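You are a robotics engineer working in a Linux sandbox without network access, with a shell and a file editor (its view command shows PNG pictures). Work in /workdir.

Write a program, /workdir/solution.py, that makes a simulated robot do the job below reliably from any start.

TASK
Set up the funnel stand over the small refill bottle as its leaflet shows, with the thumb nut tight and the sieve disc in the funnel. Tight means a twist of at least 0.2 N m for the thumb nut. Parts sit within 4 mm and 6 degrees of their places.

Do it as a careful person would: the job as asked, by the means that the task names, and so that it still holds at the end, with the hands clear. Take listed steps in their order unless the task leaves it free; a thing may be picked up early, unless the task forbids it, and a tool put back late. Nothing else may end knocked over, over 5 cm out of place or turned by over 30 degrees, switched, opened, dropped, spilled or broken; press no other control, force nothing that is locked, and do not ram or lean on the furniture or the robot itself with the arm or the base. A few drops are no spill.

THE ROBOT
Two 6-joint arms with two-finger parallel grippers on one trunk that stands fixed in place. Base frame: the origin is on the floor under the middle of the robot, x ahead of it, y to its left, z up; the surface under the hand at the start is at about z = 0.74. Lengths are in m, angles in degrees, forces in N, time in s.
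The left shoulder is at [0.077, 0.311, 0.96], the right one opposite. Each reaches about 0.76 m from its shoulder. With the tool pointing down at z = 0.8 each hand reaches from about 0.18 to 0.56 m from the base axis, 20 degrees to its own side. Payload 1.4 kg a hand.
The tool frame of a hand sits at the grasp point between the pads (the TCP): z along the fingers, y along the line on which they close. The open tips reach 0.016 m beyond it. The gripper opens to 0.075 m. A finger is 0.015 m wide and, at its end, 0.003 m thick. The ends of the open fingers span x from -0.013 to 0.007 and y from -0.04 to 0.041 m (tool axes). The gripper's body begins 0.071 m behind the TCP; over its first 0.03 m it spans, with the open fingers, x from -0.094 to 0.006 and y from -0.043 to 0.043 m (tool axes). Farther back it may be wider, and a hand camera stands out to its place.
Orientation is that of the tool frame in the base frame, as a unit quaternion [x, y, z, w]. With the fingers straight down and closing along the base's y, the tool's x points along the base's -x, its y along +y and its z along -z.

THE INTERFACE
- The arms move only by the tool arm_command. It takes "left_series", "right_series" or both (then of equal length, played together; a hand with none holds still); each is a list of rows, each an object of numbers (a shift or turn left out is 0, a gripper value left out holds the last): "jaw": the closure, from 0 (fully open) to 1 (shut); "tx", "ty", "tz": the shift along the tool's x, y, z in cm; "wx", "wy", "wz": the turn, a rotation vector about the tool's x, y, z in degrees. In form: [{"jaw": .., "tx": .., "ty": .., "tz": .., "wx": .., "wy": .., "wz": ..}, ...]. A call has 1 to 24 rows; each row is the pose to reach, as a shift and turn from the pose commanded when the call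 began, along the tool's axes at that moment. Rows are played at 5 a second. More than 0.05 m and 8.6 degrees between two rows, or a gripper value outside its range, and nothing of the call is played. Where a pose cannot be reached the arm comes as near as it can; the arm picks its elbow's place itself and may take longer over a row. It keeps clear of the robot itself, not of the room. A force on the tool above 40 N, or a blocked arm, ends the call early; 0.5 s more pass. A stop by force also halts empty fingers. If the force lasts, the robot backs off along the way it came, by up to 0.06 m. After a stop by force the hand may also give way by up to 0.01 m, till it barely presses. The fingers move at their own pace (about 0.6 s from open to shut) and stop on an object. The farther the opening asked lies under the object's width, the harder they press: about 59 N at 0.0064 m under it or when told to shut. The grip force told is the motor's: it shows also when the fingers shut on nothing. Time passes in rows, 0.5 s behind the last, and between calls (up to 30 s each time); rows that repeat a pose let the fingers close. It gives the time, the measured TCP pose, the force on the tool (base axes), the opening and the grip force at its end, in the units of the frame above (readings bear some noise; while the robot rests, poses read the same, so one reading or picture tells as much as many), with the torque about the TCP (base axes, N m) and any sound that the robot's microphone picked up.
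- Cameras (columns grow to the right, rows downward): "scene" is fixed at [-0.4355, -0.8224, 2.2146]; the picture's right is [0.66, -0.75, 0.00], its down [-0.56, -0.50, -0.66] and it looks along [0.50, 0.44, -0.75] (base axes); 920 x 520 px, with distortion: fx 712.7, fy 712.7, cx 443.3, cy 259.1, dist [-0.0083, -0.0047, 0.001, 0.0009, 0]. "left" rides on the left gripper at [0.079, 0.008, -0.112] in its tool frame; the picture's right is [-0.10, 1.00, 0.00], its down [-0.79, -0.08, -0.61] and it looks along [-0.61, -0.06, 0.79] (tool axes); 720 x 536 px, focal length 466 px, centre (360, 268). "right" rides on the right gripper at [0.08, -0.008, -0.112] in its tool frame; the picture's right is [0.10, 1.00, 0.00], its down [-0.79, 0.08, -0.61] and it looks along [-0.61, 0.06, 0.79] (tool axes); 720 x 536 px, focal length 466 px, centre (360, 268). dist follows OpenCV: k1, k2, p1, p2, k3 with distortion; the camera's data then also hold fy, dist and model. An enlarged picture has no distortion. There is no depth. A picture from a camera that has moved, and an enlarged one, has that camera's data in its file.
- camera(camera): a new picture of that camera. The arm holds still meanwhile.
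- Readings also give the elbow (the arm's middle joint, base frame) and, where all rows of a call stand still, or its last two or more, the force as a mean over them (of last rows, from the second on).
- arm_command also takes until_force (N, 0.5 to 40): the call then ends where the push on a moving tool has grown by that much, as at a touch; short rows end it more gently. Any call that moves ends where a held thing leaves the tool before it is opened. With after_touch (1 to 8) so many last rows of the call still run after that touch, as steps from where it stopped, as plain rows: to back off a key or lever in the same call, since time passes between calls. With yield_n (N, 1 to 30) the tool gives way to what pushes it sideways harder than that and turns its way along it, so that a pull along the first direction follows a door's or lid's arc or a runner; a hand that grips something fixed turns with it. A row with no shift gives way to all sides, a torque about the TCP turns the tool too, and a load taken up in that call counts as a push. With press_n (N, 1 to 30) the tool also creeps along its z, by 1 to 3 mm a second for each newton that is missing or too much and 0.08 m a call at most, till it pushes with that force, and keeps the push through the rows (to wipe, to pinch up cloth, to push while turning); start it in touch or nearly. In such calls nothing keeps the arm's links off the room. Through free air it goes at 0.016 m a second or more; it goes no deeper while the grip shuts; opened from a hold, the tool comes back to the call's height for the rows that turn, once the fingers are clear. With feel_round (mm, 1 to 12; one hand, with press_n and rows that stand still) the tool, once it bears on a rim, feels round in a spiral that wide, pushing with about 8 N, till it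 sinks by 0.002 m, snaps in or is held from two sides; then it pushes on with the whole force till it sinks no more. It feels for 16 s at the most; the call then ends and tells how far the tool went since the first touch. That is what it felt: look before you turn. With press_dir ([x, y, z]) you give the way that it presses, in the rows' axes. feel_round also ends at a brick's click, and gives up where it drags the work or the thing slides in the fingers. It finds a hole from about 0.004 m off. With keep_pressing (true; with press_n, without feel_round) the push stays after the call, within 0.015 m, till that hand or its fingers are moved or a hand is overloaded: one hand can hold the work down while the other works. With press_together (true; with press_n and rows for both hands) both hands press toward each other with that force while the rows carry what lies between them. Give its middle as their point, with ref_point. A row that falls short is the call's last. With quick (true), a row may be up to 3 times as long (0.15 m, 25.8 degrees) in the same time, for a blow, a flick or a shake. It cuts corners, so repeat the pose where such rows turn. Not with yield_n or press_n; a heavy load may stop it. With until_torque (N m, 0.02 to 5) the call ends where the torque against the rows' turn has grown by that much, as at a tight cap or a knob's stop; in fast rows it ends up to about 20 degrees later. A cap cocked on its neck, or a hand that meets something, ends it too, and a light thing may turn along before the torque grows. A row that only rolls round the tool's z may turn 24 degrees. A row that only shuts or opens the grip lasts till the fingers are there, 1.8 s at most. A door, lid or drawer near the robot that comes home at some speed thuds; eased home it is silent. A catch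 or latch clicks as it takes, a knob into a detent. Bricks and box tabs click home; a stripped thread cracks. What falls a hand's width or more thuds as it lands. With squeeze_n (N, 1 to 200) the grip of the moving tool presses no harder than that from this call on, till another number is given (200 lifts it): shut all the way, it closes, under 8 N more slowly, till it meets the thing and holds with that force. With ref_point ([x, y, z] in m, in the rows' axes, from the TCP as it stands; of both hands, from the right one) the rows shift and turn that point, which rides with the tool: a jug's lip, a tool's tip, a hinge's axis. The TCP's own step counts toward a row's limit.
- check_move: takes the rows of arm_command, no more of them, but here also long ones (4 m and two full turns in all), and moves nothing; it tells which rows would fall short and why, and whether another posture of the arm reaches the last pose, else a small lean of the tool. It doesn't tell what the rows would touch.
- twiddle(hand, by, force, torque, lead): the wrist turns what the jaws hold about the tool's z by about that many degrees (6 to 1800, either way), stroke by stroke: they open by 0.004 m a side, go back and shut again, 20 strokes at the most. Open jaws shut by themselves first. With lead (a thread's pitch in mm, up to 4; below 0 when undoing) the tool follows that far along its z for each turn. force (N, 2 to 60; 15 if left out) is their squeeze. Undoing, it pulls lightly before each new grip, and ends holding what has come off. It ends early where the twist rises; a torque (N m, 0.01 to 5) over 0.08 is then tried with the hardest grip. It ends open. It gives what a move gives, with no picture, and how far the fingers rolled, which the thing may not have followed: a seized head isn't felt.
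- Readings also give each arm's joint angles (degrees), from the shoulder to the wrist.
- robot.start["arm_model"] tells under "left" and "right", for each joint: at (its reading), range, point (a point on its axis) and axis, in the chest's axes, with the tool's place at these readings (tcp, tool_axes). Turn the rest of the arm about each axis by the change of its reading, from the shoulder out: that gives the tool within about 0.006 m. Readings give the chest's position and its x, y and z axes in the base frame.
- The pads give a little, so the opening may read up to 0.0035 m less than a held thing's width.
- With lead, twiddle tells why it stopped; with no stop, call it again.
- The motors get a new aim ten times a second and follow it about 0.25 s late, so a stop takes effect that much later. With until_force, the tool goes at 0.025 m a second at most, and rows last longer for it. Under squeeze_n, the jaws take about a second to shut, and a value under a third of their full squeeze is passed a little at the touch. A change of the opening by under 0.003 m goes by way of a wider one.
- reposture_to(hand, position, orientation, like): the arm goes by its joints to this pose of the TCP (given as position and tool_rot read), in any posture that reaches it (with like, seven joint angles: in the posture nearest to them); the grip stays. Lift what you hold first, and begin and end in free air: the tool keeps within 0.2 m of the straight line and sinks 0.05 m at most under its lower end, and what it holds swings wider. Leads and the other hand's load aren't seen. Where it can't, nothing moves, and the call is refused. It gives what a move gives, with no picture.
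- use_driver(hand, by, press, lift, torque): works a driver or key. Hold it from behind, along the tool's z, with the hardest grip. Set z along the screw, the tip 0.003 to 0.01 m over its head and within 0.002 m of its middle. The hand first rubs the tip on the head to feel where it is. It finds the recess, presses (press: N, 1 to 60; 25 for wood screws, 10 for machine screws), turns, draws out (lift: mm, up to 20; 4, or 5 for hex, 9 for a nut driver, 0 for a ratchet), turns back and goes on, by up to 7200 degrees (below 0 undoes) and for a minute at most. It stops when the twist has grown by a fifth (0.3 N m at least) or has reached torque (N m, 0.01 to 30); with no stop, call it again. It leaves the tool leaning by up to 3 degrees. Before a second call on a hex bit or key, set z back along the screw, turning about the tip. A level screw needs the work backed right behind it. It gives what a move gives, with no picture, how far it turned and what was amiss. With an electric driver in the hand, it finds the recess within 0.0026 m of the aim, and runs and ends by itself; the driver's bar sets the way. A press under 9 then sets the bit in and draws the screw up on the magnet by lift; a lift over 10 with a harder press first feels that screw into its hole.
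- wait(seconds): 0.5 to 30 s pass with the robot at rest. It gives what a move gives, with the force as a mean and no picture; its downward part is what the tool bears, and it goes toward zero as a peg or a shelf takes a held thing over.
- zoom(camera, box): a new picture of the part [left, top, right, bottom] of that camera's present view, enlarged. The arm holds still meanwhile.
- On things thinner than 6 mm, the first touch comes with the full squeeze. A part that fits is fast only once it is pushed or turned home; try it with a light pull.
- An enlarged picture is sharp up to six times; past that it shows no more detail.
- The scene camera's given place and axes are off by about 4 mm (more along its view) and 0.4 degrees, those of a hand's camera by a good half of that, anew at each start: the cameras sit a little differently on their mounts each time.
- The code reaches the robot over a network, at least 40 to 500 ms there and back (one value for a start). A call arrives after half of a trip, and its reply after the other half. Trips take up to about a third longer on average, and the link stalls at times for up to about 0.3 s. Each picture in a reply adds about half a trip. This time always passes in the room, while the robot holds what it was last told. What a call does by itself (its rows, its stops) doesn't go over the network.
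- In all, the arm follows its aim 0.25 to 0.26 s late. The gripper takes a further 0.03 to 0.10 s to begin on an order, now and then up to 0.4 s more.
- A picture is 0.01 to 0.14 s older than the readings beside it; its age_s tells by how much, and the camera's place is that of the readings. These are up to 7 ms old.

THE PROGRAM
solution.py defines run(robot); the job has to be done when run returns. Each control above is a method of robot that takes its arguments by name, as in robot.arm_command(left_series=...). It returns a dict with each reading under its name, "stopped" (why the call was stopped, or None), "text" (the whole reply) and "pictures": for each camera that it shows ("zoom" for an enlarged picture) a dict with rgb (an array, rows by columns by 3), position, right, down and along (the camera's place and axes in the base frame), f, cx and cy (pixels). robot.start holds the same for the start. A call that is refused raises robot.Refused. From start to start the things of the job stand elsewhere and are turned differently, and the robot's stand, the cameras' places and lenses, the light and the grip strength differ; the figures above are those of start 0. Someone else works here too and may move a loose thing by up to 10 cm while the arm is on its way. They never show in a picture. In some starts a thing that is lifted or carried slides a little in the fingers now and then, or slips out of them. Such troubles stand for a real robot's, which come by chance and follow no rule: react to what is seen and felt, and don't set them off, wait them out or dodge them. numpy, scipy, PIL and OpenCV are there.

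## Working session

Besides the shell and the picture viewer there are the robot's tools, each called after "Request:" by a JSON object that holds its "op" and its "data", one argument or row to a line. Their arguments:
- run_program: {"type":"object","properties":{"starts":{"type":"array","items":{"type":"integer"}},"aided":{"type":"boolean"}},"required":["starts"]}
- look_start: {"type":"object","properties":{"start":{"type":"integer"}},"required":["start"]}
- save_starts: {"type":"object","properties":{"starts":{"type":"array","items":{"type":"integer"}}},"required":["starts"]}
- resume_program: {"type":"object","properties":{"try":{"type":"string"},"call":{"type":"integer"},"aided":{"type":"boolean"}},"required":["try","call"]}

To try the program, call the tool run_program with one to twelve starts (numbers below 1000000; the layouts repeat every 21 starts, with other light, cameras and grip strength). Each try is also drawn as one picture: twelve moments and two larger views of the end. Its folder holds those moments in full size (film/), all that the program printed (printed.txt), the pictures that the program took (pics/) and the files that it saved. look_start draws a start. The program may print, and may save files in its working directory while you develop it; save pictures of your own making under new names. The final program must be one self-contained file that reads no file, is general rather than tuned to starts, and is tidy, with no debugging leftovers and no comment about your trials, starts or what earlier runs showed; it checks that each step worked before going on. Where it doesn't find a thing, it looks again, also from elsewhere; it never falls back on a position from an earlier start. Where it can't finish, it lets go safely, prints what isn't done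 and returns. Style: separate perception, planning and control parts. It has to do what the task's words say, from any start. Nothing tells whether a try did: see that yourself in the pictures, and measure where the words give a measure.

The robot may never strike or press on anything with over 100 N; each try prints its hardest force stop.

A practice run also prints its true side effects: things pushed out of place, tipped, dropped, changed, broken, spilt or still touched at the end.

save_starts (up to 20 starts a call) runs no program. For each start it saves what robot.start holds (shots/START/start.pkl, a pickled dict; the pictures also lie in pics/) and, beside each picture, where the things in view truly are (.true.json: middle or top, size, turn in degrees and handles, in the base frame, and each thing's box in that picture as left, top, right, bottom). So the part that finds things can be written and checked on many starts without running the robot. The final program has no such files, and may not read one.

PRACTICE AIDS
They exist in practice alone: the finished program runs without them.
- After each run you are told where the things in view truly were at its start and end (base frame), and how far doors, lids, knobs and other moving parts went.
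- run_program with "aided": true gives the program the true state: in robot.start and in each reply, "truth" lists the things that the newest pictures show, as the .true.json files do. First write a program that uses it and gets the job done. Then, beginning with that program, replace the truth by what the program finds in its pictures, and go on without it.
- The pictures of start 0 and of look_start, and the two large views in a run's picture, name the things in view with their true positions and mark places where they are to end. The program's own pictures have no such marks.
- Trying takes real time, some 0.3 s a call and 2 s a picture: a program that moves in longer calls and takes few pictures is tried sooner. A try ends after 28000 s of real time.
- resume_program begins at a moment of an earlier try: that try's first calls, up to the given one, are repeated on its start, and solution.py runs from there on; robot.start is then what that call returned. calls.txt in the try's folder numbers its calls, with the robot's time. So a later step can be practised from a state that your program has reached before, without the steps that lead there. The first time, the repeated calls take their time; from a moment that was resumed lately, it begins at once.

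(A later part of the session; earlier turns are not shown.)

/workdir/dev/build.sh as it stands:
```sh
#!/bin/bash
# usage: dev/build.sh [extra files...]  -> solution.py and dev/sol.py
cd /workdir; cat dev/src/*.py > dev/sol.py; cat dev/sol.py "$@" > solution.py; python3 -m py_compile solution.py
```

```bash
cd /workdir; dev/build.sh dev/dbg.py; cp -r dev/src tmp/src_039; cat dev/dbg.py
```

```text
# ---------------------------------------------------------------- development only
import pickle,time,json,os,traceback,builtins
np.set_printoptions(precision=1,suppress=True,linewidth=220)
U=np.array([1e3,1e3,1e3,1/DEG,1/DEG,1/DEG]);G={}
def log(*a):
    with open('log.txt','a') as f: builtins.print(f"[{G['r'].n} {G['r'].t:.0f}s]",*a,file=f)
def print(*a):
    log('PRINT',*a);builtins.print(f"[{G['r'].n}]",*[str(x)[:90] for x in a])
T0,CAP=time.time(),3600
class Capped(BaseException): pass
class Spy:
    def __init__(s,robot): s.r=robot;s.start=robot.start;s.Refused=robot.Refused;s.n=0;s.t=0;s.last=robot.start;s.truth={};s.seen={}
    def __getattr__(s,k):
        def f(**kw):
            if time.time()-T0>CAP or s.n>1100: raise Capped()
            r=getattr(s.r,k)(**kw);s.n+=1;s.last=r;s.t=r.get('time',s.t)
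            for t in r.get('truth',[]):
                key=t['name'].split()[-1];old=s.truth.get(key);s.truth[key]=t;s.seen[key]=s.n
                held=[a.load.part.name.split()[-1] for a in G['h'].arms.values() if a.load] if 'h' in G else []
                if old and key not in held and key not in G.get('busy',()) and norm(np.subtract(old['centre'],t['centre']))>.003: log('   MOVED',key,old['centre'],'->',t['centre'],'tilt',t['tilt'],'yaw',old['yaw'],t['yaw'])
            if k=='arm_command':
                sd='left' if 'left_series' in kw else 'right';rows=kw[sd+'_series']
                with open('raw.txt','a') as f: builtins.print(s.n,sd,len(rows),{a:round(b,2) for a,b in rows[-1].items()},{a:b for a,b in kw.items() if 'series' not in a},r[sd+'_position'],r[sd+'_joint angles'],r[sd+'_ft_force'],r[sd+'_wrist_torque'],[l for l in r['text'].split('\n') if not l.startswith(('left_','right_','chest','time'))],file=f)
            odd=[l for l in r['text'].split('\n') if l.strip() and not l.startswith(('left_','right_','chest','time')) and 'allow a turn' not in l]
            if odd and k in('arm_command','wait'): log('   TEXT',[o[:150] for o in odd])
            return r
        return f
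    def tr(s,p):
        n=p.name.split()[-1];t=s.truth.get(n);return f"T{'' if s.seen.get(n,0)>s.n-4 else '(old)'}:{t['centre']} y{t['yaw']} t{t['tilt']}" if t else ''
NPIC=[0]
def draw(view,items,tag='',screens=()):
    im=np.ascontiguousarray(view.rgb[:,:,::-1])
    for (sh,T),col in zip(items,[(0,255,0),(255,0,255),(255,255,0),(0,255,255)]*5):
        for p in Outline(sh,T,view,[s for s in list(screens)+items if s[0] is not sh]).pixels: cv2.circle(im,(int(p[0]*8),int(p[1]*8)),7,col,-1,cv2.LINE_AA,3)
    NPIC[0]+=1;cv2.putText(im,f'{NPIC[0]} {tag}',(3,18),0,0.6,(0,0,255),2);cv2.imwrite(f'd{NPIC[0]:03d}.jpg',im);return f'd{NPIC[0]}'
FITS=[];_fit=fit
def fit(shape,guess,view,*a,**k):
    f=_fit(shape,guess,view,*a,**k);FITS.append((shape,view,f));del FITS[:-40];return f
def wrap(owner,name,before=None,after=None):
    old=owner[name] if isinstance(owner,dict) else getattr(owner,name)
    def new(*a,**k):
        st=before(*a) if before else None;r=old(*a,**k)
        try:
            if after: after(st,r,*a)
        except Exception: log('DBGERR',traceback.format_exc()[-300:])
        return r
    owner.__setitem__(name,new) if isinstance(owner,dict) else setattr(owner,name,new)
def sf(f): return f'{f.score:.2f}/{f.share:.2f}'
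def rel(p,T,ref):
    e=gap(p.nearest(T,ref),ref);R=ref[:3,:3];return np.r_[R.T@e[:3],R.T@e[3:]]*U
def a_exam(old,r,w,p,v):
    T=w.loose.get(p);fs=[f for sh,_,f in FITS[-2-p.reversible:]];G['busy']=G.get('busy',())
    log(' examine',p.name,*map(sf,fs),'NONE' if T is None else ('at',(T[:3,3]*1e3).round().tolist(),'tilt',round(angle_between(T[:3,2],Z)/DEG),'d',(gap(p.nearest(T,old),old)*U).round(1).tolist()),G['r'].tr(p),draw(v,[(p.shape,fs[0].frame if T is None else T)],'exam '+p.name,w.screens()))
wrap(Workplace,'examine',lambda w,p,v:w.loose.get(p),a_exam)
def a_rev(old,r,w,v,*a):
    for p,T in old.items():
        if p not in w.loose: log('  review LOST',p.name,draw(v,[(p.shape,T)],'lost',w.screens()))
        elif not p.near(w.loose[p],T,8,6): log('  review moved',p.name,gap(p.nearest(w.loose[p],T),T)*U,G['r'].tr(p),draw(v,[(p.shape,w.loose[p])],'moved',w.screens()))
wrap(Workplace,'review',lambda w,*a:dict(w.loose),a_rev)
def b_load(w,a,*x): FITS.clear();return a.load.frame
def a_load(old,v,w,a,*x): (G.get('screw') and FITS[-1][2].score>.7) or log(' load',' '.join(('|' if u is v else '')+'%.0f'%(f.score*100) for _,u,f in FITS),gap(a.load.frame,old)*U,'w',round(a.width*1e3,1),draw(v,[(a.load.part.shape,a.held)],'load'))
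wrap(Workplace,'check_load',b_load,a_load)
def a_gauge(_,r,w,p,exp,rec,views,*a):
    for (_,v,an),(_,_,f) in zip(FITS[::2],FITS[1::2]):
        home=w.things[rec];drift=rec.nearest(an.frame,home)@inv(home)
        log('    ',v.camera,sf(an),sf(f),rel(p,inv(drift)@f.frame,exp),draw(v,[(p.shape,f.frame),(rec.shape,an.frame)],v.camera+' '+p.name))
    log(' gauge',p.name,rel(p,r[0],exp),'sd %.1f'%(r[1]*1e3),G['r'].tr(p))
wrap(Workplace,'gauge',lambda *a:FITS.clear(),a_gauge)
def a_find(old,r,w,p,views,*a):
    if len(views)>5 and not os.path.exists('views.pkl'):
        with open('views.pkl','wb') as f: Pk(f).dump((w.rig,[{k:x for k,x in vars(v).items() if k not in('soft','screens')} for v in views],G['r'].truth))
    if len(views)>1 and G['r'].n>60:
        with open(f"find_{G.get('mv')}_{p.name.split()[-1]}.pkl",'wb') as f: Pk(f).dump((w.rig,[{k:x for k,x in vars(v).items() if k not in('soft','screens')} for v in views],G['r'].truth,w.others(p)))
    if len(views)>1: log('  find',p.name,len(views),r and (w.loose[p][:3,3]*1e3).round(),r and round(angle_between(w.loose[p][:3,2],Z)/DEG),G['r'].tr(p))
wrap(Workplace,'find',None,a_find)
wrap(Workplace,'sight_base',None,lambda _,r,w,*v:log('  base',[x.camera for x in v],r,sf(FITS[-1][2]) if FITS else '',None if w.rig.base is None else (w.rig.base[:3,3]*1e3).round()))
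def b_take(h,p,t):
    G['part']=p.name.split()[-1];log('TAKE',p.name,t.side,p.grips.index(t.grip),'lean',round(np.arcsin(-(t.start@t.hold)[2,0])/DEG),'cost %.1f'%t.cost,'->',t.berth.seat.receiver.name if t.berth.seat.receiver else (t.berth.frame[:3,3].round(2),round(angle_between(t.berth.frame[:3,2],Z)/DEG)))
wrap(Handling,'move',b_take)
def a_carry(_,r,a,frames,**k):
    if 'berth' in G and a.load: log('     carry',len(frames),rel(a.load.part,a.held,G['berth'].frame),'M %.2f'%a.torque[2],'w %.1f'%(a.width*1e3),r or '')
wrap(Arm,'carry',None,a_carry)
wrap(globals(),'descend',None,lambda _,r,a,f,hs:log('     descended',rel(a.load.part,a.held,shifted(f,hs[-1]*MM*Z)),'lead',a.lead*U))
wrap(Handling,'insert',lambda h,a,b:G.update(berth=b),lambda _,r,*a:log(' insert',r))
wrap(Screwing,'drive',lambda s:G.update(screw=1) or log(' screw',round(s.first/DEG),round(s.last/DEG)),lambda _,r,*a:G.pop('screw') and log(' screwed',r))
def a_stroke(nm):
    def f(a0,r,s):
        t=G['r'].truth
        log('     ',nm,r,round((a0-s.angle)/DEG),'axis',(s.axis[:3,3]*1e3).round(1),'hand',rel(NUT,s.arm.tool@inv(s.taken),s.axis)[:3],'grip',((s.taken[:3,3]-s.hold[:3,3])*1e3).round(1),'M %.2f'%s.arm.torque[2],'w %.1f'%(s.arm.width*1e3),*(['N',t['nut']['centre'][2],t['nut']['yaw'],'A',t['arm']['yaw'],t['arm']['tilt'],'P',t['post']['yaw']] if 'nut' in t else []))
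    return f
for nm in('run_down','tighten'): wrap(Screwing,nm,lambda s:s.angle,a_stroke(nm))
wrap(Handling,'ring_pose',None,lambda _,r,h:log(' ring',gap(r,h.place.things[RING_ARM])*U,G['r'].tr(RING_ARM),G['r'].tr(POST)))
wrap(Handling,'align_ring',lambda h:G.update(part='arm'))
wrap(globals(),'twist',lambda a,p,an:a.tool,lambda t,r,a,p,an:log(' twist',round(an/DEG,1),gap(a.tool,t)*U,'M',a.torque[2],G['r'].tr(RING_ARM),G['r'].tr(POST),G['r'].tr(NUT)))
wrap(Workplace,'audit',lambda w,v:(FITS.clear(),list(w.mounted))[1],lambda m,r,w,v:log(' audit',len(v),[p.name for p in r],[p.name for p in m if p not in w.mounted],[sf(f) for _,_,f in FITS][:21]))
wrap(globals(),'agreeing',None,lambda _,r,p,g,pr,s:len(r)<len(s) and log('     dropped',[i for i,x in enumerate(s) if not any(x is y for y in r)],'of',len(s)))
JOINTS=[]
wrap(Arm,'send',lambda a,c,*x,**k:[a.reading,a.command,*c],lambda c,r,a,*x,**k:JOINTS.append((G['r'].n,a.side,bool(a.load),r,np.array(c),a.reading)))
def b_attempt(job,step):
    def traced():
        try: step()
        except Setback: raise
        except Exception as e: log(traceback.format_exc()[-900:]);print('BUG',repr(e)[:100]);raise Capped()
    return traced
_attempt=Job.attempt;Job.attempt=lambda job,step:_attempt(job,b_attempt(job,step))
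def b_grip(a,w,*x):
    if w==0 and not a.load: G['pre']=a.tool;G['busy']=[G['part'],'arm' if G['part']=='nut' else '']
def a_grip(_,r,a,w,*x):
    if w==0 and not a.load and not G.get('screw'): log(' grip w %.1f'%(a.width*1e3),'miss',G.get('miss'),'shift',gap(a.tool,G['pre'])*U)
wrap(Arm,'grip',b_grip,a_grip)
wrap(Arm,'settle',None,lambda _,r,a,goal,*x:G.update(miss=(goal[:3,:3].T@-a.miss(goal)[:3]*1e3).round(1)))
PARTS={p.name:p for p in THINGS}
class Pk(pickle.Pickler):
    def persistent_id(s,o):
        if isinstance(o,Part): return 'P'+o.name
        if isinstance(o,Spy): return 'R'
        if isinstance(o,type) and globals().get(o.__name__) is o and o.__module__==Part.__module__: return 'C'+o.__name__
def save(job):
    cams=job.place.cameras;job.place.cameras=None
    with open(f"job{G['r'].n}.pkl",'wb') as f: Pk(f).dump((job.handling,{k:v for k,v in vars(job).items() if k not in('handling','place','arms')}))
    job.place.cameras=cams
def load(robot,path):
    class Un(pickle.Unpickler):
        def persistent_load(s,k): return robot if k=='R' else PARTS[k[1:]] if k[0]=='P' else globals()[k[1:]]
    return Un(open(path,'rb')).load()
def b_move(job):
    G['h']=job.handling;G['busy']=();G['mv']=G['r'].n;log('MOVE cpu %.0f'%time.process_time());save(job)
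wrap(Job,'move',b_move)
_run=run
def run(robot):
    G['r']=Spy(robot)
    try: _run(G['r'])
    except Capped: print('CAPPED')
    except Exception: print(traceback.format_exc()[-700:])
    pickle.dump(JOINTS,open('joints.pkl','wb'));log('cwd',os.getcwd())
    builtins.print('calls',G['r'].n,'time %.0f'%G['r'].t,'cpu %.0f'%time.process_time())
```

Request:
{"op": "run_program", "data": {
  "starts": [142,143,144,145,146,147,148,149,150,151,153,154],
  "aided": true
}}

```text
start 142: the program ran to its end; ended at 1727 s after 972 calls; force stops 0; side effects: none; picture: runs/039_start142/film.png
truly, at the start (base frame, m): drip cup middle [0.517, -0.199, 0.749], turned 113.0 degrees; small refill bottle middle [0.526, -0.052, 0.802], turned 111.0 degrees; square post middle [0.49, 0.365, 0.849], turned -119.0 degrees; ring arm middle [0.364, 0.289, 0.746], turned 110.0 degrees; small orange funnel middle [0.368, 0.218, 0.779], turned -51.0 degrees; sieve disc middle [0.393, -0.116, 0.755], turned 172.0 degrees; thumb nut middle [0.364, 0.127, 0.747], turned -66.0 degrees; funnel holder middle [0.514, 0.409, 0.78], turned -119.0 degrees; funnel stand base middle [0.52, 0.1, 0.774], turned -90.0 degrees
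truly, at the end (base frame, m): drip cup middle [0.52, 0.065, 0.767], turned -157.0 degrees; small refill bottle middle [0.52, 0.064, 0.823], turned 171.0 degrees; square post middle [0.52, 0.159, 0.853], turned 180.0 degrees; ring arm middle [0.521, 0.101, 0.926], turned -89.0 degrees; small orange funnel middle [0.522, 0.064, 0.909], turned -51.0 degrees; sieve disc middle [0.523, 0.064, 0.949], turned -144.0 degrees; thumb nut middle [0.52, 0.159, 0.94], turned -33.0 degrees; funnel holder middle [0.514, 0.409, 0.78], turned -119.0 degrees
[251] Setback: the ring arm does not show in its place.
[295] Setback: the ring arm does not show in its place.
[332] Setback: the ring arm does not show in its place.
[373] Setback: the ring arm does not show in its place.
[410] Setback: the ring arm does not show in its place.
[451] Setback: the ring arm does not show in its place.
[494] Setback: the ring arm does not show in its place.
[972] The funnel stand is set up.
calls 972 time 1727 cpu 147

start 143: the program ran to its end; ended at 1224 s after 637 calls; force stops 0; side effects: none; picture: runs/039_start143/film.png
truly, at the start (base frame, m): drip cup middle [0.568, -0.39, 0.749], turned 96.0 degrees; small refill bottle middle [0.48, -0.235, 0.802], turned -115.0 degrees; square post middle [0.536, 0.114, 0.849], turned -114.0 degrees; ring arm middle [0.393, 0.234, 0.746], turned -111.0 degrees; small orange funnel middle [0.39, 0.265, 0.779], turned 145.0 degrees; sieve disc middle [0.297, -0.334, 0.755], turned 57.0 degrees; thumb nut middle [0.374, -0.054, 0.747], turned -124.0 degrees; funnel stand base middle [0.47, -0.05, 0.774], turned -90.0 degrees; funnel holder middle [0.556, 0.16, 0.78], turned -114.0 degrees
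truly, at the end (base frame, m): drip cup middle [0.469, -0.085, 0.767], turned -172.0 degrees; small refill bottle middle [0.47, -0.084, 0.823], turned -70.0 degrees; square post middle [0.47, 0.009, 0.853], turned -90.0 degrees; ring arm middle [0.471, -0.049, 0.926], turned -89.0 degrees; small orange funnel middle [0.471, -0.085, 0.909], turned 8.0 degrees; sieve disc middle [0.472, -0.085, 0.949], turned 162.0 degrees; thumb nut middle [0.47, 0.009, 0.94], turned -92.0 degrees
[124] Setback: the drip cup would not go into its place.
[276] Setback: the ring arm is not where it was.
[637] The funnel stand is set up.
calls 637 time 1224 cpu 93

start 144: the program ran to its end; ended at 1056 s after 525 calls; force stops 0; side effects: none; picture: runs/039_start144/film.png
truly, at the start (base frame, m): drip cup middle [0.306, -0.076, 0.749], turned -132.0 degrees; small refill bottle middle [0.269, -0.25, 0.802], turned -116.0 degrees; square post middle [0.532, 0.162, 0.849], turned -81.0 degrees; ring arm middle [0.287, 0.068, 0.746], turned 132.0 degrees; small orange funnel middle [0.309, 0.204, 0.779], turned 0.0 degrees; sieve disc middle [0.455, -0.369, 0.755], turned 41.0 degrees; thumb nut middle [0.584, 0.087, 0.747], turned -103.0 degrees; funnel holder middle [0.524, 0.211, 0.78], turned -81.0 degrees; funnel stand base middle [0.47, -0.05, 0.774], turned -90.0 degrees
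truly, at the end (base frame, m): drip cup middle [0.47, -0.085, 0.767], turned 154.0 degrees; small refill bottle middle [0.47, -0.084, 0.823], turned -39.0 degrees; square post middle [0.47, 0.009, 0.853], turned -90.0 degrees; ring arm middle [0.47, -0.049, 0.926], turned -90.0 degrees; small orange funnel middle [0.47, -0.085, 0.909], turned -59.0 degrees; sieve disc middle [0.47, -0.084, 0.949], turned 145.0 degrees; thumb nut middle [0.47, 0.009, 0.94], turned -173.0 degrees; funnel holder middle [0.524, 0.211, 0.78], turned -81.0 degrees
[218] Setback: the thumb nut is not where it was.
[525] The funnel stand is set up.
calls 525 time 1056 cpu 86

start 145: the program ran to its end; ended at 1111 s after 533 calls; force stops 0; side effects: none; picture: runs/039_start145/film.png
truly, at the start (base frame, m): drip cup middle [0.406, 0.113, 0.749], turned -76.0 degrees; small refill bottle middle [0.364, -0.181, 0.802], turned -175.0 degrees; square post middle [0.539, 0.119, 0.849], turned -107.0 degrees; ring arm middle [0.285, 0.169, 0.746], turned 127.0 degrees; small orange funnel middle [0.391, 0.249, 0.779], turned -50.0 degrees; sieve disc middle [0.527, -0.363, 0.755], turned 111.0 degrees; thumb nut middle [0.234, -0.074, 0.747], turned -88.0 degrees; funnel stand base middle [0.47, -0.05, 0.774], turned -90.0 degrees; funnel holder middle [0.553, 0.167, 0.78], turned -107.0 degrees
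truly, at the end (base frame, m): drip cup middle [0.469, -0.085, 0.767], turned -152.0 degrees; small refill bottle middle [0.47, -0.085, 0.823], turned -115.0 degrees; square post middle [0.47, 0.009, 0.853], turned -90.0 degrees; ring arm middle [0.471, -0.049, 0.926], turned -90.0 degrees; small orange funnel middle [0.47, -0.085, 0.91], turned -140.0 degrees; sieve disc middle [0.471, -0.085, 0.949], turned -160.0 degrees; thumb nut middle [0.47, 0.009, 0.94], turned -68.0 degrees
[533] The funnel stand is set up.
calls 533 time 1111 cpu 89

start 146: the program ran to its end; ended at 1201 s after 552 calls; force stops 0; side effects: none; picture: runs/039_start146/film.png
truly, at the start (base frame, m): drip cup middle [0.414, -0.21, 0.749], turned -23.0 degrees; small refill bottle middle [0.547, -0.246, 0.802], turned 73.0 degrees; square post middle [0.564, 0.147, 0.849], turned -82.0 degrees; ring arm middle [0.387, 0.224, 0.746], turned 54.0 degrees; small orange funnel middle [0.571, 0.326, 0.779], turned -146.0 degrees; sieve disc middle [0.236, -0.217, 0.755], turned -174.0 degrees; thumb nut middle [0.363, 0.017, 0.747], turned 9.0 degrees; funnel stand base middle [0.47, -0.05, 0.774], turned -90.0 degrees; funnel holder middle [0.556, 0.197, 0.78], turned -82.0 degrees
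truly, at the end (base frame, m): drip cup middle [0.47, -0.084, 0.767], turned 50.0 degrees; small refill bottle middle [0.47, -0.084, 0.823], turned 118.0 degrees; square post middle [0.47, 0.009, 0.853], turned -90.0 degrees; ring arm middle [0.471, -0.049, 0.926], turned -90.0 degrees; small orange funnel middle [0.471, -0.085, 0.909], turned 124.0 degrees; sieve disc middle [0.471, -0.084, 0.949], turned 110.0 degrees; thumb nut middle [0.47, 0.009, 0.94], turned -20.0 degrees
[56] Setback: the drip cup is not where it was.
[552] The funnel stand is set up.
calls 552 time 1200 cpu 82

start 147: the program ran to its end; ended at 1108 s after 565 calls; force stops 0; side effects: none; picture: runs/039_start147/film.png
truly, at the start (base frame, m): drip cup middle [0.567, -0.464, 0.749], turned -38.0 degrees; small refill bottle middle [0.524, -0.285, 0.802], turned 33.0 degrees; square post middle [0.573, 0.097, 0.849], turned -66.0 degrees; ring arm middle [0.319, 0.047, 0.746], turned -179.0 degrees; small orange funnel middle [0.433, 0.21, 0.779], turned -97.0 degrees; sieve disc middle [0.292, -0.236, 0.755], turned -166.0 degrees; thumb nut middle [0.37, 0.231, 0.747], turned -61.0 degrees; funnel stand base middle [0.52, -0.1, 0.774], turned -90.0 degrees; funnel holder middle [0.553, 0.142, 0.78], turned -66.0 degrees
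truly, at the end (base frame, m): drip cup middle [0.52, -0.136, 0.767], turned 37.0 degrees; small refill bottle middle [0.519, -0.136, 0.823], turned 64.0 degrees; square post middle [0.52, -0.041, 0.853], turned -90.0 degrees; ring arm middle [0.521, -0.099, 0.926], turned -89.0 degrees; small orange funnel middle [0.522, -0.135, 0.909], turned 172.0 degrees; sieve disc middle [0.522, -0.135, 0.949], turned 118.0 degrees; thumb nut middle [0.52, -0.041, 0.94], turned -113.0 degrees
[453] Setback: the right arm did not get through (it fell short).
[565] The funnel stand is set up.
calls 565 time 1108 cpu 88

start 148: the program ran to its end; ended at 1103 s after 528 calls; force stops 0; side effects: none; picture: runs/039_start148/film.png
truly, at the start (base frame, m): drip cup middle [0.292, 0.0, 0.749], turned 112.0 degrees; small refill bottle middle [0.27, -0.125, 0.802], turned 117.0 degrees; square post middle [0.512, 0.251, 0.849], turned -83.0 degrees; ring arm middle [0.294, 0.173, 0.746], turned -111.0 degrees; small orange funnel middle [0.364, 0.249, 0.779], turned 73.0 degrees; sieve disc middle [0.406, -0.206, 0.755], turned -53.0 degrees; thumb nut middle [0.597, 0.166, 0.747], turned -99.0 degrees; funnel stand base middle [0.47, 0.0, 0.774], turned -90.0 degrees; funnel holder middle [0.506, 0.3, 0.78], turned -83.0 degrees
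truly, at the end (base frame, m): drip cup middle [0.471, -0.035, 0.767], turned -173.0 degrees; small refill bottle middle [0.471, -0.034, 0.823], turned 41.0 degrees; square post middle [0.47, 0.059, 0.853], turned -90.0 degrees; ring arm middle [0.471, 0.001, 0.926], turned -89.0 degrees; small orange funnel middle [0.472, -0.035, 0.909], turned 44.0 degrees; sieve disc middle [0.473, -0.035, 0.949], turned 30.0 degrees; thumb nut middle [0.47, 0.059, 0.94], turned -158.0 degrees; funnel holder middle [0.505, 0.3, 0.78], turned -83.0 degrees
[490] Setback: the sieve disc is not where it was.
[528] The funnel stand is set up.
calls 528 time 1102 cpu 82

start 149: the program ran to its end; ended at 1022 s after 527 calls; force stops 0; side effects: none; picture: runs/039_start149/film.png
truly, at the start (base frame, m): drip cup middle [0.393, -0.144, 0.749], turned -53.0 degrees; small refill bottle middle [0.349, -0.263, 0.802], turned 73.0 degrees; square post middle [0.53, 0.082, 0.849], turned -70.0 degrees; ring arm middle [0.324, 0.032, 0.746], turned 125.0 degrees; small orange funnel middle [0.535, 0.296, 0.779], turned -61.0 degrees; sieve disc middle [0.542, -0.33, 0.755], turned -127.0 degrees; thumb nut middle [0.372, 0.227, 0.747], turned 24.0 degrees; funnel holder middle [0.513, 0.129, 0.78], turned -70.0 degrees; funnel stand base middle [0.52, -0.1, 0.774], turned -90.0 degrees
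truly, at the end (base frame, m): drip cup middle [0.521, -0.135, 0.767], turned -111.0 degrees; small refill bottle middle [0.521, -0.136, 0.823], turned 148.0 degrees; square post middle [0.52, -0.041, 0.853], turned -90.0 degrees; ring arm middle [0.521, -0.099, 0.926], turned -89.0 degrees; small orange funnel middle [0.52, -0.135, 0.909], turned -145.0 degrees; sieve disc middle [0.52, -0.135, 0.949], turned -52.0 degrees; thumb nut middle [0.52, -0.041, 0.94], turned -58.0 degrees
[527] The funnel stand is set up.
calls 527 time 1022 cpu 90

start 150: the program ran to its end; ended at 1133 s after 583 calls; force stops 0; side effects: none; picture: runs/039_start150/film.png
truly, at the start (base frame, m): drip cup middle [0.403, -0.156, 0.749], turned 159.0 degrees; small refill bottle middle [0.427, -0.366, 0.802], turned 73.0 degrees; square post middle [0.628, 0.014, 0.849], turned -93.0 degrees; ring arm middle [0.496, 0.077, 0.746], turned 79.0 degrees; small orange funnel middle [0.518, 0.21, 0.779], turned -115.0 degrees; sieve disc middle [0.508, -0.342, 0.755], turned 70.0 degrees; thumb nut middle [0.591, -0.379, 0.747], turned -56.0 degrees
truly, at the end (base frame, m): drip cup middle [0.57, -0.235, 0.767], turned 85.0 degrees; small refill bottle middle [0.569, -0.235, 0.823], turned 147.0 degrees; square post middle [0.57, -0.141, 0.853], turned -90.0 degrees; ring arm middle [0.57, -0.199, 0.926], turned -90.0 degrees; small orange funnel middle [0.569, -0.235, 0.909], turned 139.0 degrees; sieve disc middle [0.568, -0.235, 0.949], turned 10.0 degrees; thumb nut middle [0.57, -0.141, 0.94], turned -37.0 degrees
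[509] Setback: the funnel is not where it was.
[583] The funnel stand is set up.
calls 583 time 1132 cpu 207

start 151: the program ran to its end; ended at 1072 s after 499 calls; force stops 0; side effects: none; picture: runs/039_start151/film.png
truly, at the start (base frame, m): drip cup middle [0.311, -0.178, 0.749], turned 148.0 degrees; small refill bottle middle [0.206, -0.448, 0.802], turned 176.0 degrees; square post middle [0.655, 0.021, 0.849], turned -155.0 degrees; ring arm middle [0.403, 0.004, 0.746], turned -144.0 degrees; small orange funnel middle [0.465, 0.055, 0.779], turned -84.0 degrees; sieve disc middle [0.424, -0.298, 0.755], turned -3.0 degrees; thumb nut middle [0.616, -0.18, 0.747], turned 38.0 degrees; funnel stand base middle [0.509, -0.155, 0.774], turned -135.0 degrees
truly, at the end (base frame, m): drip cup middle [0.485, -0.18, 0.767], turned 78.0 degrees; small refill bottle middle [0.484, -0.179, 0.823], turned -140.0 degrees; square post middle [0.551, -0.113, 0.853], turned -135.0 degrees; ring arm middle [0.51, -0.154, 0.926], turned -135.0 degrees; small orange funnel middle [0.485, -0.18, 0.909], turned -38.0 degrees; sieve disc middle [0.484, -0.179, 0.949], turned -63.0 degrees; thumb nut middle [0.55, -0.113, 0.94], turned -31.0 degrees
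[55] Setback: the drip cup is not where it was.
[499] The funnel stand is set up.
calls 499 time 1072 cpu 83

start 153: the program ran to its end; ended at 1384 s after 604 calls; force stops 0; side effects: none; picture: runs/039_start153/film.png
truly, at the start (base frame, m): drip cup middle [0.477, -0.298, 0.749], turned 65.0 degrees; small refill bottle middle [0.367, -0.161, 0.802], turned 109.0 degrees; square post middle [0.67, 0.131, 0.849], turned -53.0 degrees; ring arm middle [0.487, 0.244, 0.746], turned 105.0 degrees; small orange funnel middle [0.45, 0.288, 0.791], turned 28.0 degrees; sieve disc middle [0.63, -0.248, 0.755], turned -23.0 degrees; thumb nut middle [0.506, 0.101, 0.747], turned 28.0 degrees
truly, at the end (base frame, m): drip cup middle [0.57, -0.084, 0.767], turned 155.0 degrees; small refill bottle middle [0.57, -0.084, 0.823], turned -178.0 degrees; square post middle [0.57, 0.009, 0.853], turned 0.0 degrees; ring arm middle [0.57, -0.049, 0.926], turned -90.0 degrees; small orange funnel middle [0.571, -0.086, 0.909], turned -90.0 degrees; sieve disc middle [0.569, -0.087, 0.949], turned 7.0 degrees; thumb nut middle [0.57, 0.009, 0.94], turned -69.0 degrees
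[604] The funnel stand is set up.
calls 604 time 1383 cpu 137

start 154: the program ran to its end; ended at 1248 s after 560 calls; force stops 0; side effects: none; picture: runs/039_start154/film.png
truly, at the start (base frame, m): drip cup middle [0.312, -0.021, 0.749], turned -117.0 degrees; small refill bottle middle [0.349, -0.147, 0.802], turned 163.0 degrees; square post middle [0.553, 0.151, 0.849], turned -69.0 degrees; ring arm middle [0.306, 0.188, 0.746], turned 78.0 degrees; small orange funnel middle [0.575, -0.043, 0.779], turned -15.0 degrees; sieve disc middle [0.49, -0.375, 0.755], turned 71.0 degrees; thumb nut middle [0.346, -0.245, 0.747], turned 113.0 degrees; funnel stand base middle [0.47, -0.05, 0.774], turned -90.0 degrees; funnel holder middle [0.535, 0.197, 0.78], turned -69.0 degrees
truly, at the end (base frame, m): drip cup middle [0.471, -0.085, 0.767], turned -43.0 degrees; small refill bottle middle [0.471, -0.085, 0.823], turned 106.0 degrees; square post middle [0.47, 0.009, 0.853], turned -90.0 degrees; ring arm middle [0.47, -0.049, 0.926], turned -90.0 degrees; small orange funnel middle [0.47, -0.085, 0.909], turned 1.0 degrees; sieve disc middle [0.469, -0.084, 0.949], turned 176.0 degrees; thumb nut middle [0.47, 0.009, 0.94], turned 163.0 degrees; funnel holder middle [0.535, 0.197, 0.78], turned -69.0 degrees
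[560] The funnel stand is set up.
calls 560 time 1247 cpu 87
```

```bash
cd /workdir; cat dev/lg.sh; W=200 dev/lg.sh 039_start142 215 300 | head -90
```

```text
#!/bin/bash
# lg.sh RUNGLOB from to [exclude-regex] : part of a log
for f in /workdir/runs/$1/log.txt; do echo "== $f"; awk -F'[][ ]' -v a=${2:-0} -v b=${3:-99999} '$2>=a && $2<=b' $f | grep -v "${4:-^$}" | sed 's/  */ /g' | cut -c1-${W:-170} | head -${N:-60}; done
== /workdir/runs/039_start142/log.txt
[215 475s] descended [-0.3 1.1 0.9 0.2 0.1 -0.3] lead [ 0.7 -1.3 -0.2 -0.4 -0.4 -0. ]
[216 478s] carry 10 [ 0.1 1.2 2.9 0.4 0.1 -0.2] M -0.04 w 15.1 
[217 482s] carry 20 [ 0.1 0.8 2.5 0.4 -0.1 -0. ] M -0.02 w 15.1 
[217 482s] insert True
[221 486s] examine ring arm 0.80/0.76 0.80/0.76 ('at', [340.0, 28.0, 742.0], 'tilt', 0, 'd', [0.1, -1.3, 1.9, -0.1, 0.2, 0.1]) T:[0.294, -0.004, 0.746] y-150.0 t0 d44
[221 486s] MOVE cpu 75
[221 486s] TAKE ring arm left 2 lean 30 cost 1.1 -> post
[223 491s] examine ring arm 0.75/0.89 0.75/0.89 ('at', [342.0, 24.0, 742.0], 'tilt', 1, 'd', [1.2, -3.5, 0.5, -0.5, -0.1, -0.3]) T:[0.294, -0.004, 0.746] y-150.0 t0 d45
[225 493s] examine ring arm 0.74/0.86 0.75/0.86 ('at', [340.0, 23.0, 742.0], 'tilt', 1, 'd', [-1.2, -0.8, 0.0, -0.1, -0.1, -0.3]) T:[0.294, -0.004, 0.746] y-150.0 t0 d46
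[229 498s] grip w 66.6 miss [ 0.8 0.6 -0.1] shift [-1.1 -0.4 -0.2 0.2 0.1 -0.2]
[231 499s] load |70 [-0.2 -0.5 -0.3 0.2 -0.4 0.4] w 66.6 d47
[238 513s] load |68 74 54 [ 1.3 0.4 -1.3 -0.1 -0. -0.1] w 66.6 d48
[238 513s] left 0.00/0.00 0.68/0.81 [-0. 0.1 -0. 0. -0. -0. ] d49
[238 513s] right 0.63/0.36 0.74/0.85 [ 1.3 -2.5 -3.4 -0.6 0.4 0.5] d50
[238 513s] scene 0.61/0.36 0.55/0.14 [ 1.9 -2.7 -3.7 -0.1 1. -0.1] d51
[238 513s] gauge ring arm [ 0.9 -2.1 -3.4 -0.6 0.6 0.2] sd 2.7 T:[0.516, 0.101, 0.974] y-90.0 t1
[243 519s] descended [-0.1 0.9 2.6 0.4 -0.1 0.1] lead [ 0.8 0.8 1.4 0.1 -0.5 0.1]
[244 521s] carry 10 [-0.7 -0. 16.8 0.1 0.1 0.1] M -0.01 w 66.6 
[245 524s] carry 10 [-1. -0.7 0.3 -0.1 0.3 0.2] M 0.02 w 66.6 
[245 524s] insert True
[251 528s] left 0.88/0.06 0.75/0.80 [-0.4 0.3 0.8 0.8 4.3 -0.4] d52
[251 528s] right 0.66/0.30 0.43/0.92 [ 1.6 4.1 0.8 -0.2 3.4 -2.9] d53
[251 528s] scene 0.43/0.30 0.00/0.00 [-0.8 6.9 5.9 -1.3 -0. -0.2] d54
[251 528s] gauge ring arm [0. 0. 0. 0. 0. 0.] sd inf T:[0.52, 0.101, 0.923] y-90.0 t5
[251 528s] PRINT Setback: the ring arm does not show in its place.
[251 528s] MOVE cpu 78
[258 551s] find ring arm 2 [522. 162. 920.] 0 T:[0.52, 0.101, 0.923] y-90.0 t5
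[262 568s] examine ring arm 0.78/0.87 0.84/0.88 ('at', [517.0, 164.0, 919.0], 'tilt', 2, 'd', [-4.9, 2.3, -1.1, 1.8, 0.1, 0.4]) T:[0.52, 0.101, 0.923] y-90.0 t5 d55
[262 568s] audit 3 [] [] ['0.17/0.20', '0.83/0.27', '0.83/0.57', '0.50/0.72', '0.88/0.12', '0.83/0.74', '0.45/0.61', '0.00/0.00', '0.81/0.41']
[262 568s] MOVE cpu 82
[262 568s] TAKE ring arm left 2 lean 29 cost 1.1 -> post
[264 574s] examine ring arm 0.71/0.85 0.74/0.84 ('at', [520.0, 163.0, 921.0], 'tilt', 3, 'd', [3.2, -1.0, 1.9, 1.4, -0.2, -0.3]) T:[0.52, 0.101, 0.923] y-90.0 t5 d56
[266 576s] examine ring arm 0.72/0.86 0.72/0.86 ('at', [519.0, 163.0, 922.0], 'tilt', 4, 'd', [-1.1, 0.3, 1.1, 0.5, -0.5, 0.6]) T:[0.52, 0.101, 0.923] y-90.0 t5 d57
[271 582s] grip w 66.4 miss [-0.5 -0.3 -0.5] shift [ 0.1 0.5 -0.7 -0. -0.1 0. ]
[273 583s] load |70 [-0.2 -0.5 -1.3 -0.3 -0. 0.1] w 66.4 d58
[279 591s] load |70 75 52 [ 1. 0.8 -1.2 -0.3 0.1 -0.1] w 66.4 d59
[279 591s] left 0.00/0.00 0.70/0.81 [ 0. 0.3 -0.2 0. -0. -0.1] d60
[279 591s] right 0.63/0.36 0.75/0.83 [ 0.6 -2. -3.3 -0.5 0.6 0.7] d61
[279 591s] scene 0.43/0.40 0.56/0.12 [-4.3 2.3 5.7 -0. -0.3 -0.7] d62
[279 591s] gauge ring arm [ 0.3 -1.7 -2.9 -0.6 0.5 0.6] sd 3.0 T:[0.516, 0.101, 0.971] y-89.0 t1
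[284 596s] descended [ 0.5 0.3 -0.8 -0.1 -0.1 -0.1] lead [ 0.8 -0.1 3.2 -0.2 -0.8 -0. ]
[285 599s] carry 10 [-0.5 -0. 14.8 0.2 -0. -0. ] M 0.01 w 66.4 
[286 602s] carry 10 [ 0.9 1.3 10.6 1.2 -0.2 -0. ] M 0.02 w 66.4 
[287 604s] carry 10 [0.6 2.2 7.8 1.2 0. 0.2] M 0.01 w 66.4 
[288 607s] carry 10 [-1. 1.1 2.7 0.3 0.3 0.2] M 0.03 w 66.4 
[289 610s] carry 10 [0.1 1.1 0.8 0.6 0. 0.1] M 0.00 w 66.4 
[289 610s] insert True
[295 614s] left 0.93/0.04 0.74/0.78 [-0.3 1.2 1.3 1.7 4.6 -0.7] d63
[295 614s] right 0.68/0.26 0.44/0.92 [-3.1 3.5 5. 0.2 4.1 -0.9] d64
[295 614s] scene 0.44/0.30 0.00/0.00 [ 0.3 8.1 6. -1.4 0. -0.2] d65
[295 614s] gauge ring arm [0. 0. 0. 0. 0. 0.] sd inf T:[0.52, 0.101, 0.923] y-90.0 t5
[295 614s] PRINT Setback: the ring arm does not show in its place.
[295 614s] MOVE cpu 85
```

```bash
cd /workdir; cat dev/src/40_workplace.py
```

```text
# ======================================================================================
# Perception: what stands where
# ======================================================================================

ROUGHLY = belief(30, 6)
SWINGS = 0, 10, -10, 20, -20, 32, -32       # degrees by which a held part may have turned about the pads


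class Workplace:
    """What is known about the things, and the looks that keep it up to date. It moves nothing."""

    def __init__(self, robot, rig, arms):
        self.robot, self.rig, self.arms = robot, rig, arms
        self.cameras = {name: View(name, picture) for name, picture in robot.start["pictures"].items()}
        self.loose, self.mounted, self.table_colours = {}, [], {}

    @property
    def things(self):
        """The pose of each thing that is known to be on the table or on the stand."""
        base = {} if self.rig.base is None else {BASE: self.rig.base}
        return {**base, **self.loose, **{part: self.berth(STAND_SEATS[part]).frame for part in self.mounted}}

    @property
    def missing(self):
        known = [*self.things, *(arm.load.part for arm in self.arms.values() if arm.load)]
        return [part for part in THINGS if part not in known]

    def berth(self, seat):
        root = self.loose[HOLDER] if seat.receiver is HOLDER else self.rig.base
        return Berth(root @ pose([seat.x * MM, 0, seat.z * MM]), seat)

    def berths(self, part, seats=(STAND_SEATS, HOLDER_SEATS)):
        """The part's seats, as far as what is to receive it is there."""
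        ready = [BASE, *self.mounted] + [HOLDER] * (HOLDER in self.loose)
        return [self.berth(places[part]) for places in seats if part in places and places[part].receiver in ready]

    def current(self, berths):
        """These berths as things stand now, for the base or the holder may have been moved."""
        return [self.berth(berth.seat) if berth.seat.receiver else berth for berth in berths
                if berth.seat.receiver in (None, *self.things)]

    def unmount(self, part, frame=None):
        """Count a part as loose again, by default just where it is."""
        self.loose[part] = self.things[part] if frame is None else frame
        self.mounted.remove(part)

    def whereabouts(self, part):
        """The berth that a loose part is in."""
        frame = self.loose[part]
        for berth in self.berths(part):
            offset = frame[:3, 3] - berth.frame[:3, 3]
            if norm(offset[:2]) < 0.02 and offset[2] > -0.01:
                return Berth(frame, replace(berth.seat, entry=max(0, berth.seat.entry - offset[2] / MM), stroke=0))
        return Berth(frame)

    def others(self, *but):
        return {part: frame for part, frame in self.things.items() if part not in but}

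    def screens(self, *but):
        return [(part.shape, frame) for part, frame in self.others(*but).items()]

    def corrected(self, view):
        """Give a view the best known poses of its camera and of the hands."""
        view.frame = self.rig.true_camera(view.camera, view.told)
        view.screens = [(PLATFORM_SHAPE, pose([0.01, 0, 0]))]
        for side, reading, width in view.hands:
            joints = self.rig.links(side, joints_for(side, reading))[0]
            view.screens += [(hand_shape(width), self.rig.true_tool(side, reading))]
            view.screens += [limb_shape(joints[i], joints[i + 1]) for i in (1, 2, 3)]
        return view

    def picture(self, camera, picture):
        view = View(camera, picture)
        view.hands = [(arm.side, arm.reading, arm.width) for arm in self.arms.values()]
        colour = table_colour(self.corrected(view), self.screens())
        view.table_colour = self.table_colours[camera] = self.table_colours.get(camera) if colour is None else colour
        return view

    def view(self, camera):
        return self.picture(camera, self.robot.camera(camera=camera)["pictures"][camera])

    def zoom(self, camera, point, size):
        """An enlarged view of about size metres around a point; None if that is out of the picture."""
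        whole = self.cameras[camera]
        whole.frame = (self.arms[camera].tool @ self.rig.lens(camera) if camera in SIDES
                       else self.rig.true_camera(camera, whole.told))
        middle = whole.pixels(point)
        if (middle < 0).any() or (middle > whole.size).any():
            return None
        half = whole.size * np.clip(size * whole.scale(point) / whole.size[1], 1 / 6, 1) / 2
        middle = np.clip(middle, half, whole.size - half)
        box = np.r_[middle - half, middle + half].astype(int).tolist()
        return self.picture(camera, self.robot.zoom(camera=camera, box=box)["pictures"]["zoom"])

    def sight_base(self, *views):
        """Correct the readings by views of the base, the clearest first. Returns how many of them show it well."""
        rig, fits, before = self.rig, {}, len(self.rig.sightings)
        for view in views:
            frame = locate(BASE, [self.corrected(view)], {}, [] if rig.base is None else [rig.base], ROUGHLY)
            if frame is not None:
                fits[view] = fit(BASE.shape, frame, view, belief(10, 2))
        for view, found in sorted(fits.items(), key=lambda item: -item[1].evidence):
            agrees = rig.base is None or BASE.near(found.frame, rig.base, 90, 15)
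            if agrees and found.score > 0.57 and found.share > 0.6:
                rig.use_base(view, found)
        return len(rig.sightings) - before

    def find(self, part, views, fallen=False, within=np.inf):
        """Look for a thing in views, at most so far from where it was. Returns whether they show it."""
        before = [self.loose[part]] if part in self.loose else []
        guesses = [berth.frame for berth in self.berths(part)] + before
        frame = locate(part, views, self.others(part), guesses, fallen=fallen)
        if frame is None or any(norm(gap(frame, old)[:2]) > within for old in before):
            return False
        self.loose[part] = frame
        return True

    def find_receiver(self, part, views):
        """Look anew for the holder or the base, when a part that is to receive another is not where it was."""
        if part is HOLDER:
            if not self.find(HOLDER, views):
                del self.loose[HOLDER]
            return
        frame = locate(BASE, views, self.loose, [self.rig.base], ROUGHLY)
        if frame is not None and not BASE.near(frame, self.rig.base, 6, 2):
            self.rig.base = nearest_rest(BASE, frame)

    def audit(self, views):
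        """Unmount the parts that the views show to be out of their places. Returns those that they show nowhere."""
        unseen = []
        for part in list(self.mounted):
            home, screens = self.things[part], self.screens(part)
            fits = [fit(part.shape, home, view, belief(3, 2), screens, 0.008) for view in views]
            scores = [found.score for found in fits if found.share > 0.3]
            if scores and max(scores) < 0.48:
                frame = locate(part, views, self.others(part), [home], fallen=True)
                if frame is None:
                    unseen.append(part)
                elif not part.near(frame, home, 12, 12):
                    self.unmount(part, frame)
        return unseen

    def review(self, view, point, but):
        """Bring up to date what lies around a point, since anything may have been moved."""
        for part, frame in list(self.loose.items()):
            if part not in (LEAFLET, but) and norm(frame[:2, 3] - point[:2]) < 0.25:
                screens = self.screens(part)
                found = fit(part.shape, frame, view, ON_TABLE, screens, 0.012)
                if found.score > 0.6 and found.share > 0.25 and has_colour(part, found.frame, view, screens):
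                    continue
                if not self.find(part, [view], within=0.14) and found.share > 0.7 and found.score < 0.4:
                    del self.loose[part]

    def measure(self, part, view):
        """Improve a loose part's pose by a close view. Returns whether the view shows it about there."""
        screens = self.screens(part)
        fits = [fit(part.shape, self.loose[part], view, prior, screens, 0.01) for prior in (ON_TABLE, ANYHOW)]
        found = fits[int(fits[1].score > fits[0].score + 0.06)]
        if part.reversible:
            found = rightly_ended(part, found, view, screens)
        if found.share < 0.2 or found.score < (0.52 if has_colour(part, found.frame, view, screens) else 0.67):
            return False
        sightings = [(found.frame, trust(part, view, found))]
        supports = [(berth.frame, belief([3, 3, 2], [1.5, 1.5, 5])) for berth in self.berths(part)]
        supports += [(nearest_rest(part, found.frame), belief([20, 20, 2], [0.7, 0.7, 20])), (found.frame, ANYHOW)]
        support = next(pair for pair in supports if discord(part, *pair, sightings) < 30)
        self.loose[part] = fused(part, *support, sightings)[0]
        return True

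    def examine(self, part, view):
        """Measure a loose part wherever a close view shows it; if it does not, the part is forgotten."""
        if part in self.loose and self.measure(part, view):
            return
        if part in HOLDER_SEATS:
            self.find(HOLDER, [view])
        if not (self.find(part, [view]) and self.measure(part, view)):
            self.loose.pop(part, None)

    def check_load(self, arm, witnesses=()):
        """Measure with a hand's own camera how its part sits in the fingers, where it may have slid or swung.

        Witnesses are views from the side. They choose between poses that look alike from the hand.
        """
        view, part, axes, screens = self.view(arm.side), arm.load.part, arm.tool[:3, :3], self.screens()
        pads = carry(arm.tool, arm.load.grip.depth * MM * Z)

        def best_of(guesses):
            best, most = None, -np.inf
            for guess in guesses:
                own = fit(part.shape, guess, view, belief([5, 1, 5], [1.5, 5, 1.5], axes), screens, 0.015)
                fits = [own, *(fit(part.shape, own.frame, side, belief(4, 1), screens, 0.01) for side in witnesses)]
                evidence, length = np.sum([(found.evidence, found.length) for found in fits], 0)
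                if evidence > most + 0.06 * length:
                    best, most = (guess, own), evidence
            return best

        play = carry(arm.held, part.shape.faces.reshape(-1, 3))[:, 2].max() - pads[2]
        guess, found = best_of(shifted(arm.held, -slip * Z) for slip in np.arange(0, max(play, MM), 0.012))
        if found.score < (0.68 if witnesses else 0.45):
            guess, found = best_of(pivoted(guess, pads, axes[:, 1] * swing * DEG) for swing in SWINGS)
        if found.score > 0.52:
            sightings = [(found.frame, trust(part, view, found))]
            arm.load.frame = inv(arm.tool) @ fused(part, guess, belief([3, 0.7, 3], [1, 2.5, 1], axes), sightings)[0]
        return view

    def carries_holder(self, arm, start, view):
        """Whether a view shows that the holder has come along with a hand since that had the pose start."""
        frame = arm.tool @ inv(start) @ self.loose[HOLDER]
        found = fit(HOLDER.shape, frame, view, belief(4, 2), [(arm.load.part.shape, arm.held)], 0.01)
        return found.score > 0.62 and found.evidence > 15

    def gauge(self, part, expected, receiver, views, prior=belief(4, 2)):
        """Where a part is in relation to the one that receives it, and the largest uncertainty of its place.

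        Both are fitted in the same views, so that the cameras' errors cancel.
        """
        home, sightings = self.things[receiver], []
        for view in views:
            reach = 0.016 if view.camera == "scene" else 0.008
            anchor = fit(receiver.shape, home, view, belief(4, 0.5),
                         self.screens(receiver, part) + [(part.shape, expected)], reach)
            drift = receiver.nearest(anchor.frame, home) @ inv(home)
            screens = [(shape, drift @ frame) for shape, frame in self.screens(part)]
            found = fit(part.shape, drift @ expected, view, prior, screens, 0.008)
            if min(anchor.score, found.score) > 0.48 and min(anchor.share, found.share) > 0.1:
                anchored = seen_at(trust(receiver, view, anchor), home[:3, 3] - expected[:3, 3]) + belief(4, 0.5)
                sightings.append((inv(drift) @ found.frame, loosened(trust(part, view, found), anchored)))
        sightings = agreeing(part, expected, prior, sightings)
        frame, information = fused(part, expected, prior, sightings)
        return frame, np.sqrt(np.linalg.eigvalsh(inv(information)[:3, :3]).max()) if sightings else np.inf
```

```bash
cd /workdir; cat dev/show.py; python3 dev/show.py 039_start142 52,53,54,63,64,65
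```

```text
import sys,glob;sys.path.insert(0,'/workdir/dev')
from vis import *
d=glob.glob(f'/workdir/runs/{sys.argv[1]}*')[0];fs=sorted(glob.glob(d+'/d*.jpg'))
if len(sys.argv)>2: fs=eval(f'fs[{sys.argv[2]}]') if ':' in sys.argv[2] else [fs[int(i)-1] for i in sys.argv[2].split(',')]
cols=2 if len(fs)<=4 else 3 if len(fs)<=9 else 4 if len(fs)<=12 else 5;w=1800//cols
mosaic([cv2.imread(f) for f in fs],cols,(min(w,800),int(min(w,800)*.7)),'/workdir/tmp/a.png');print(len(fs))
6
```

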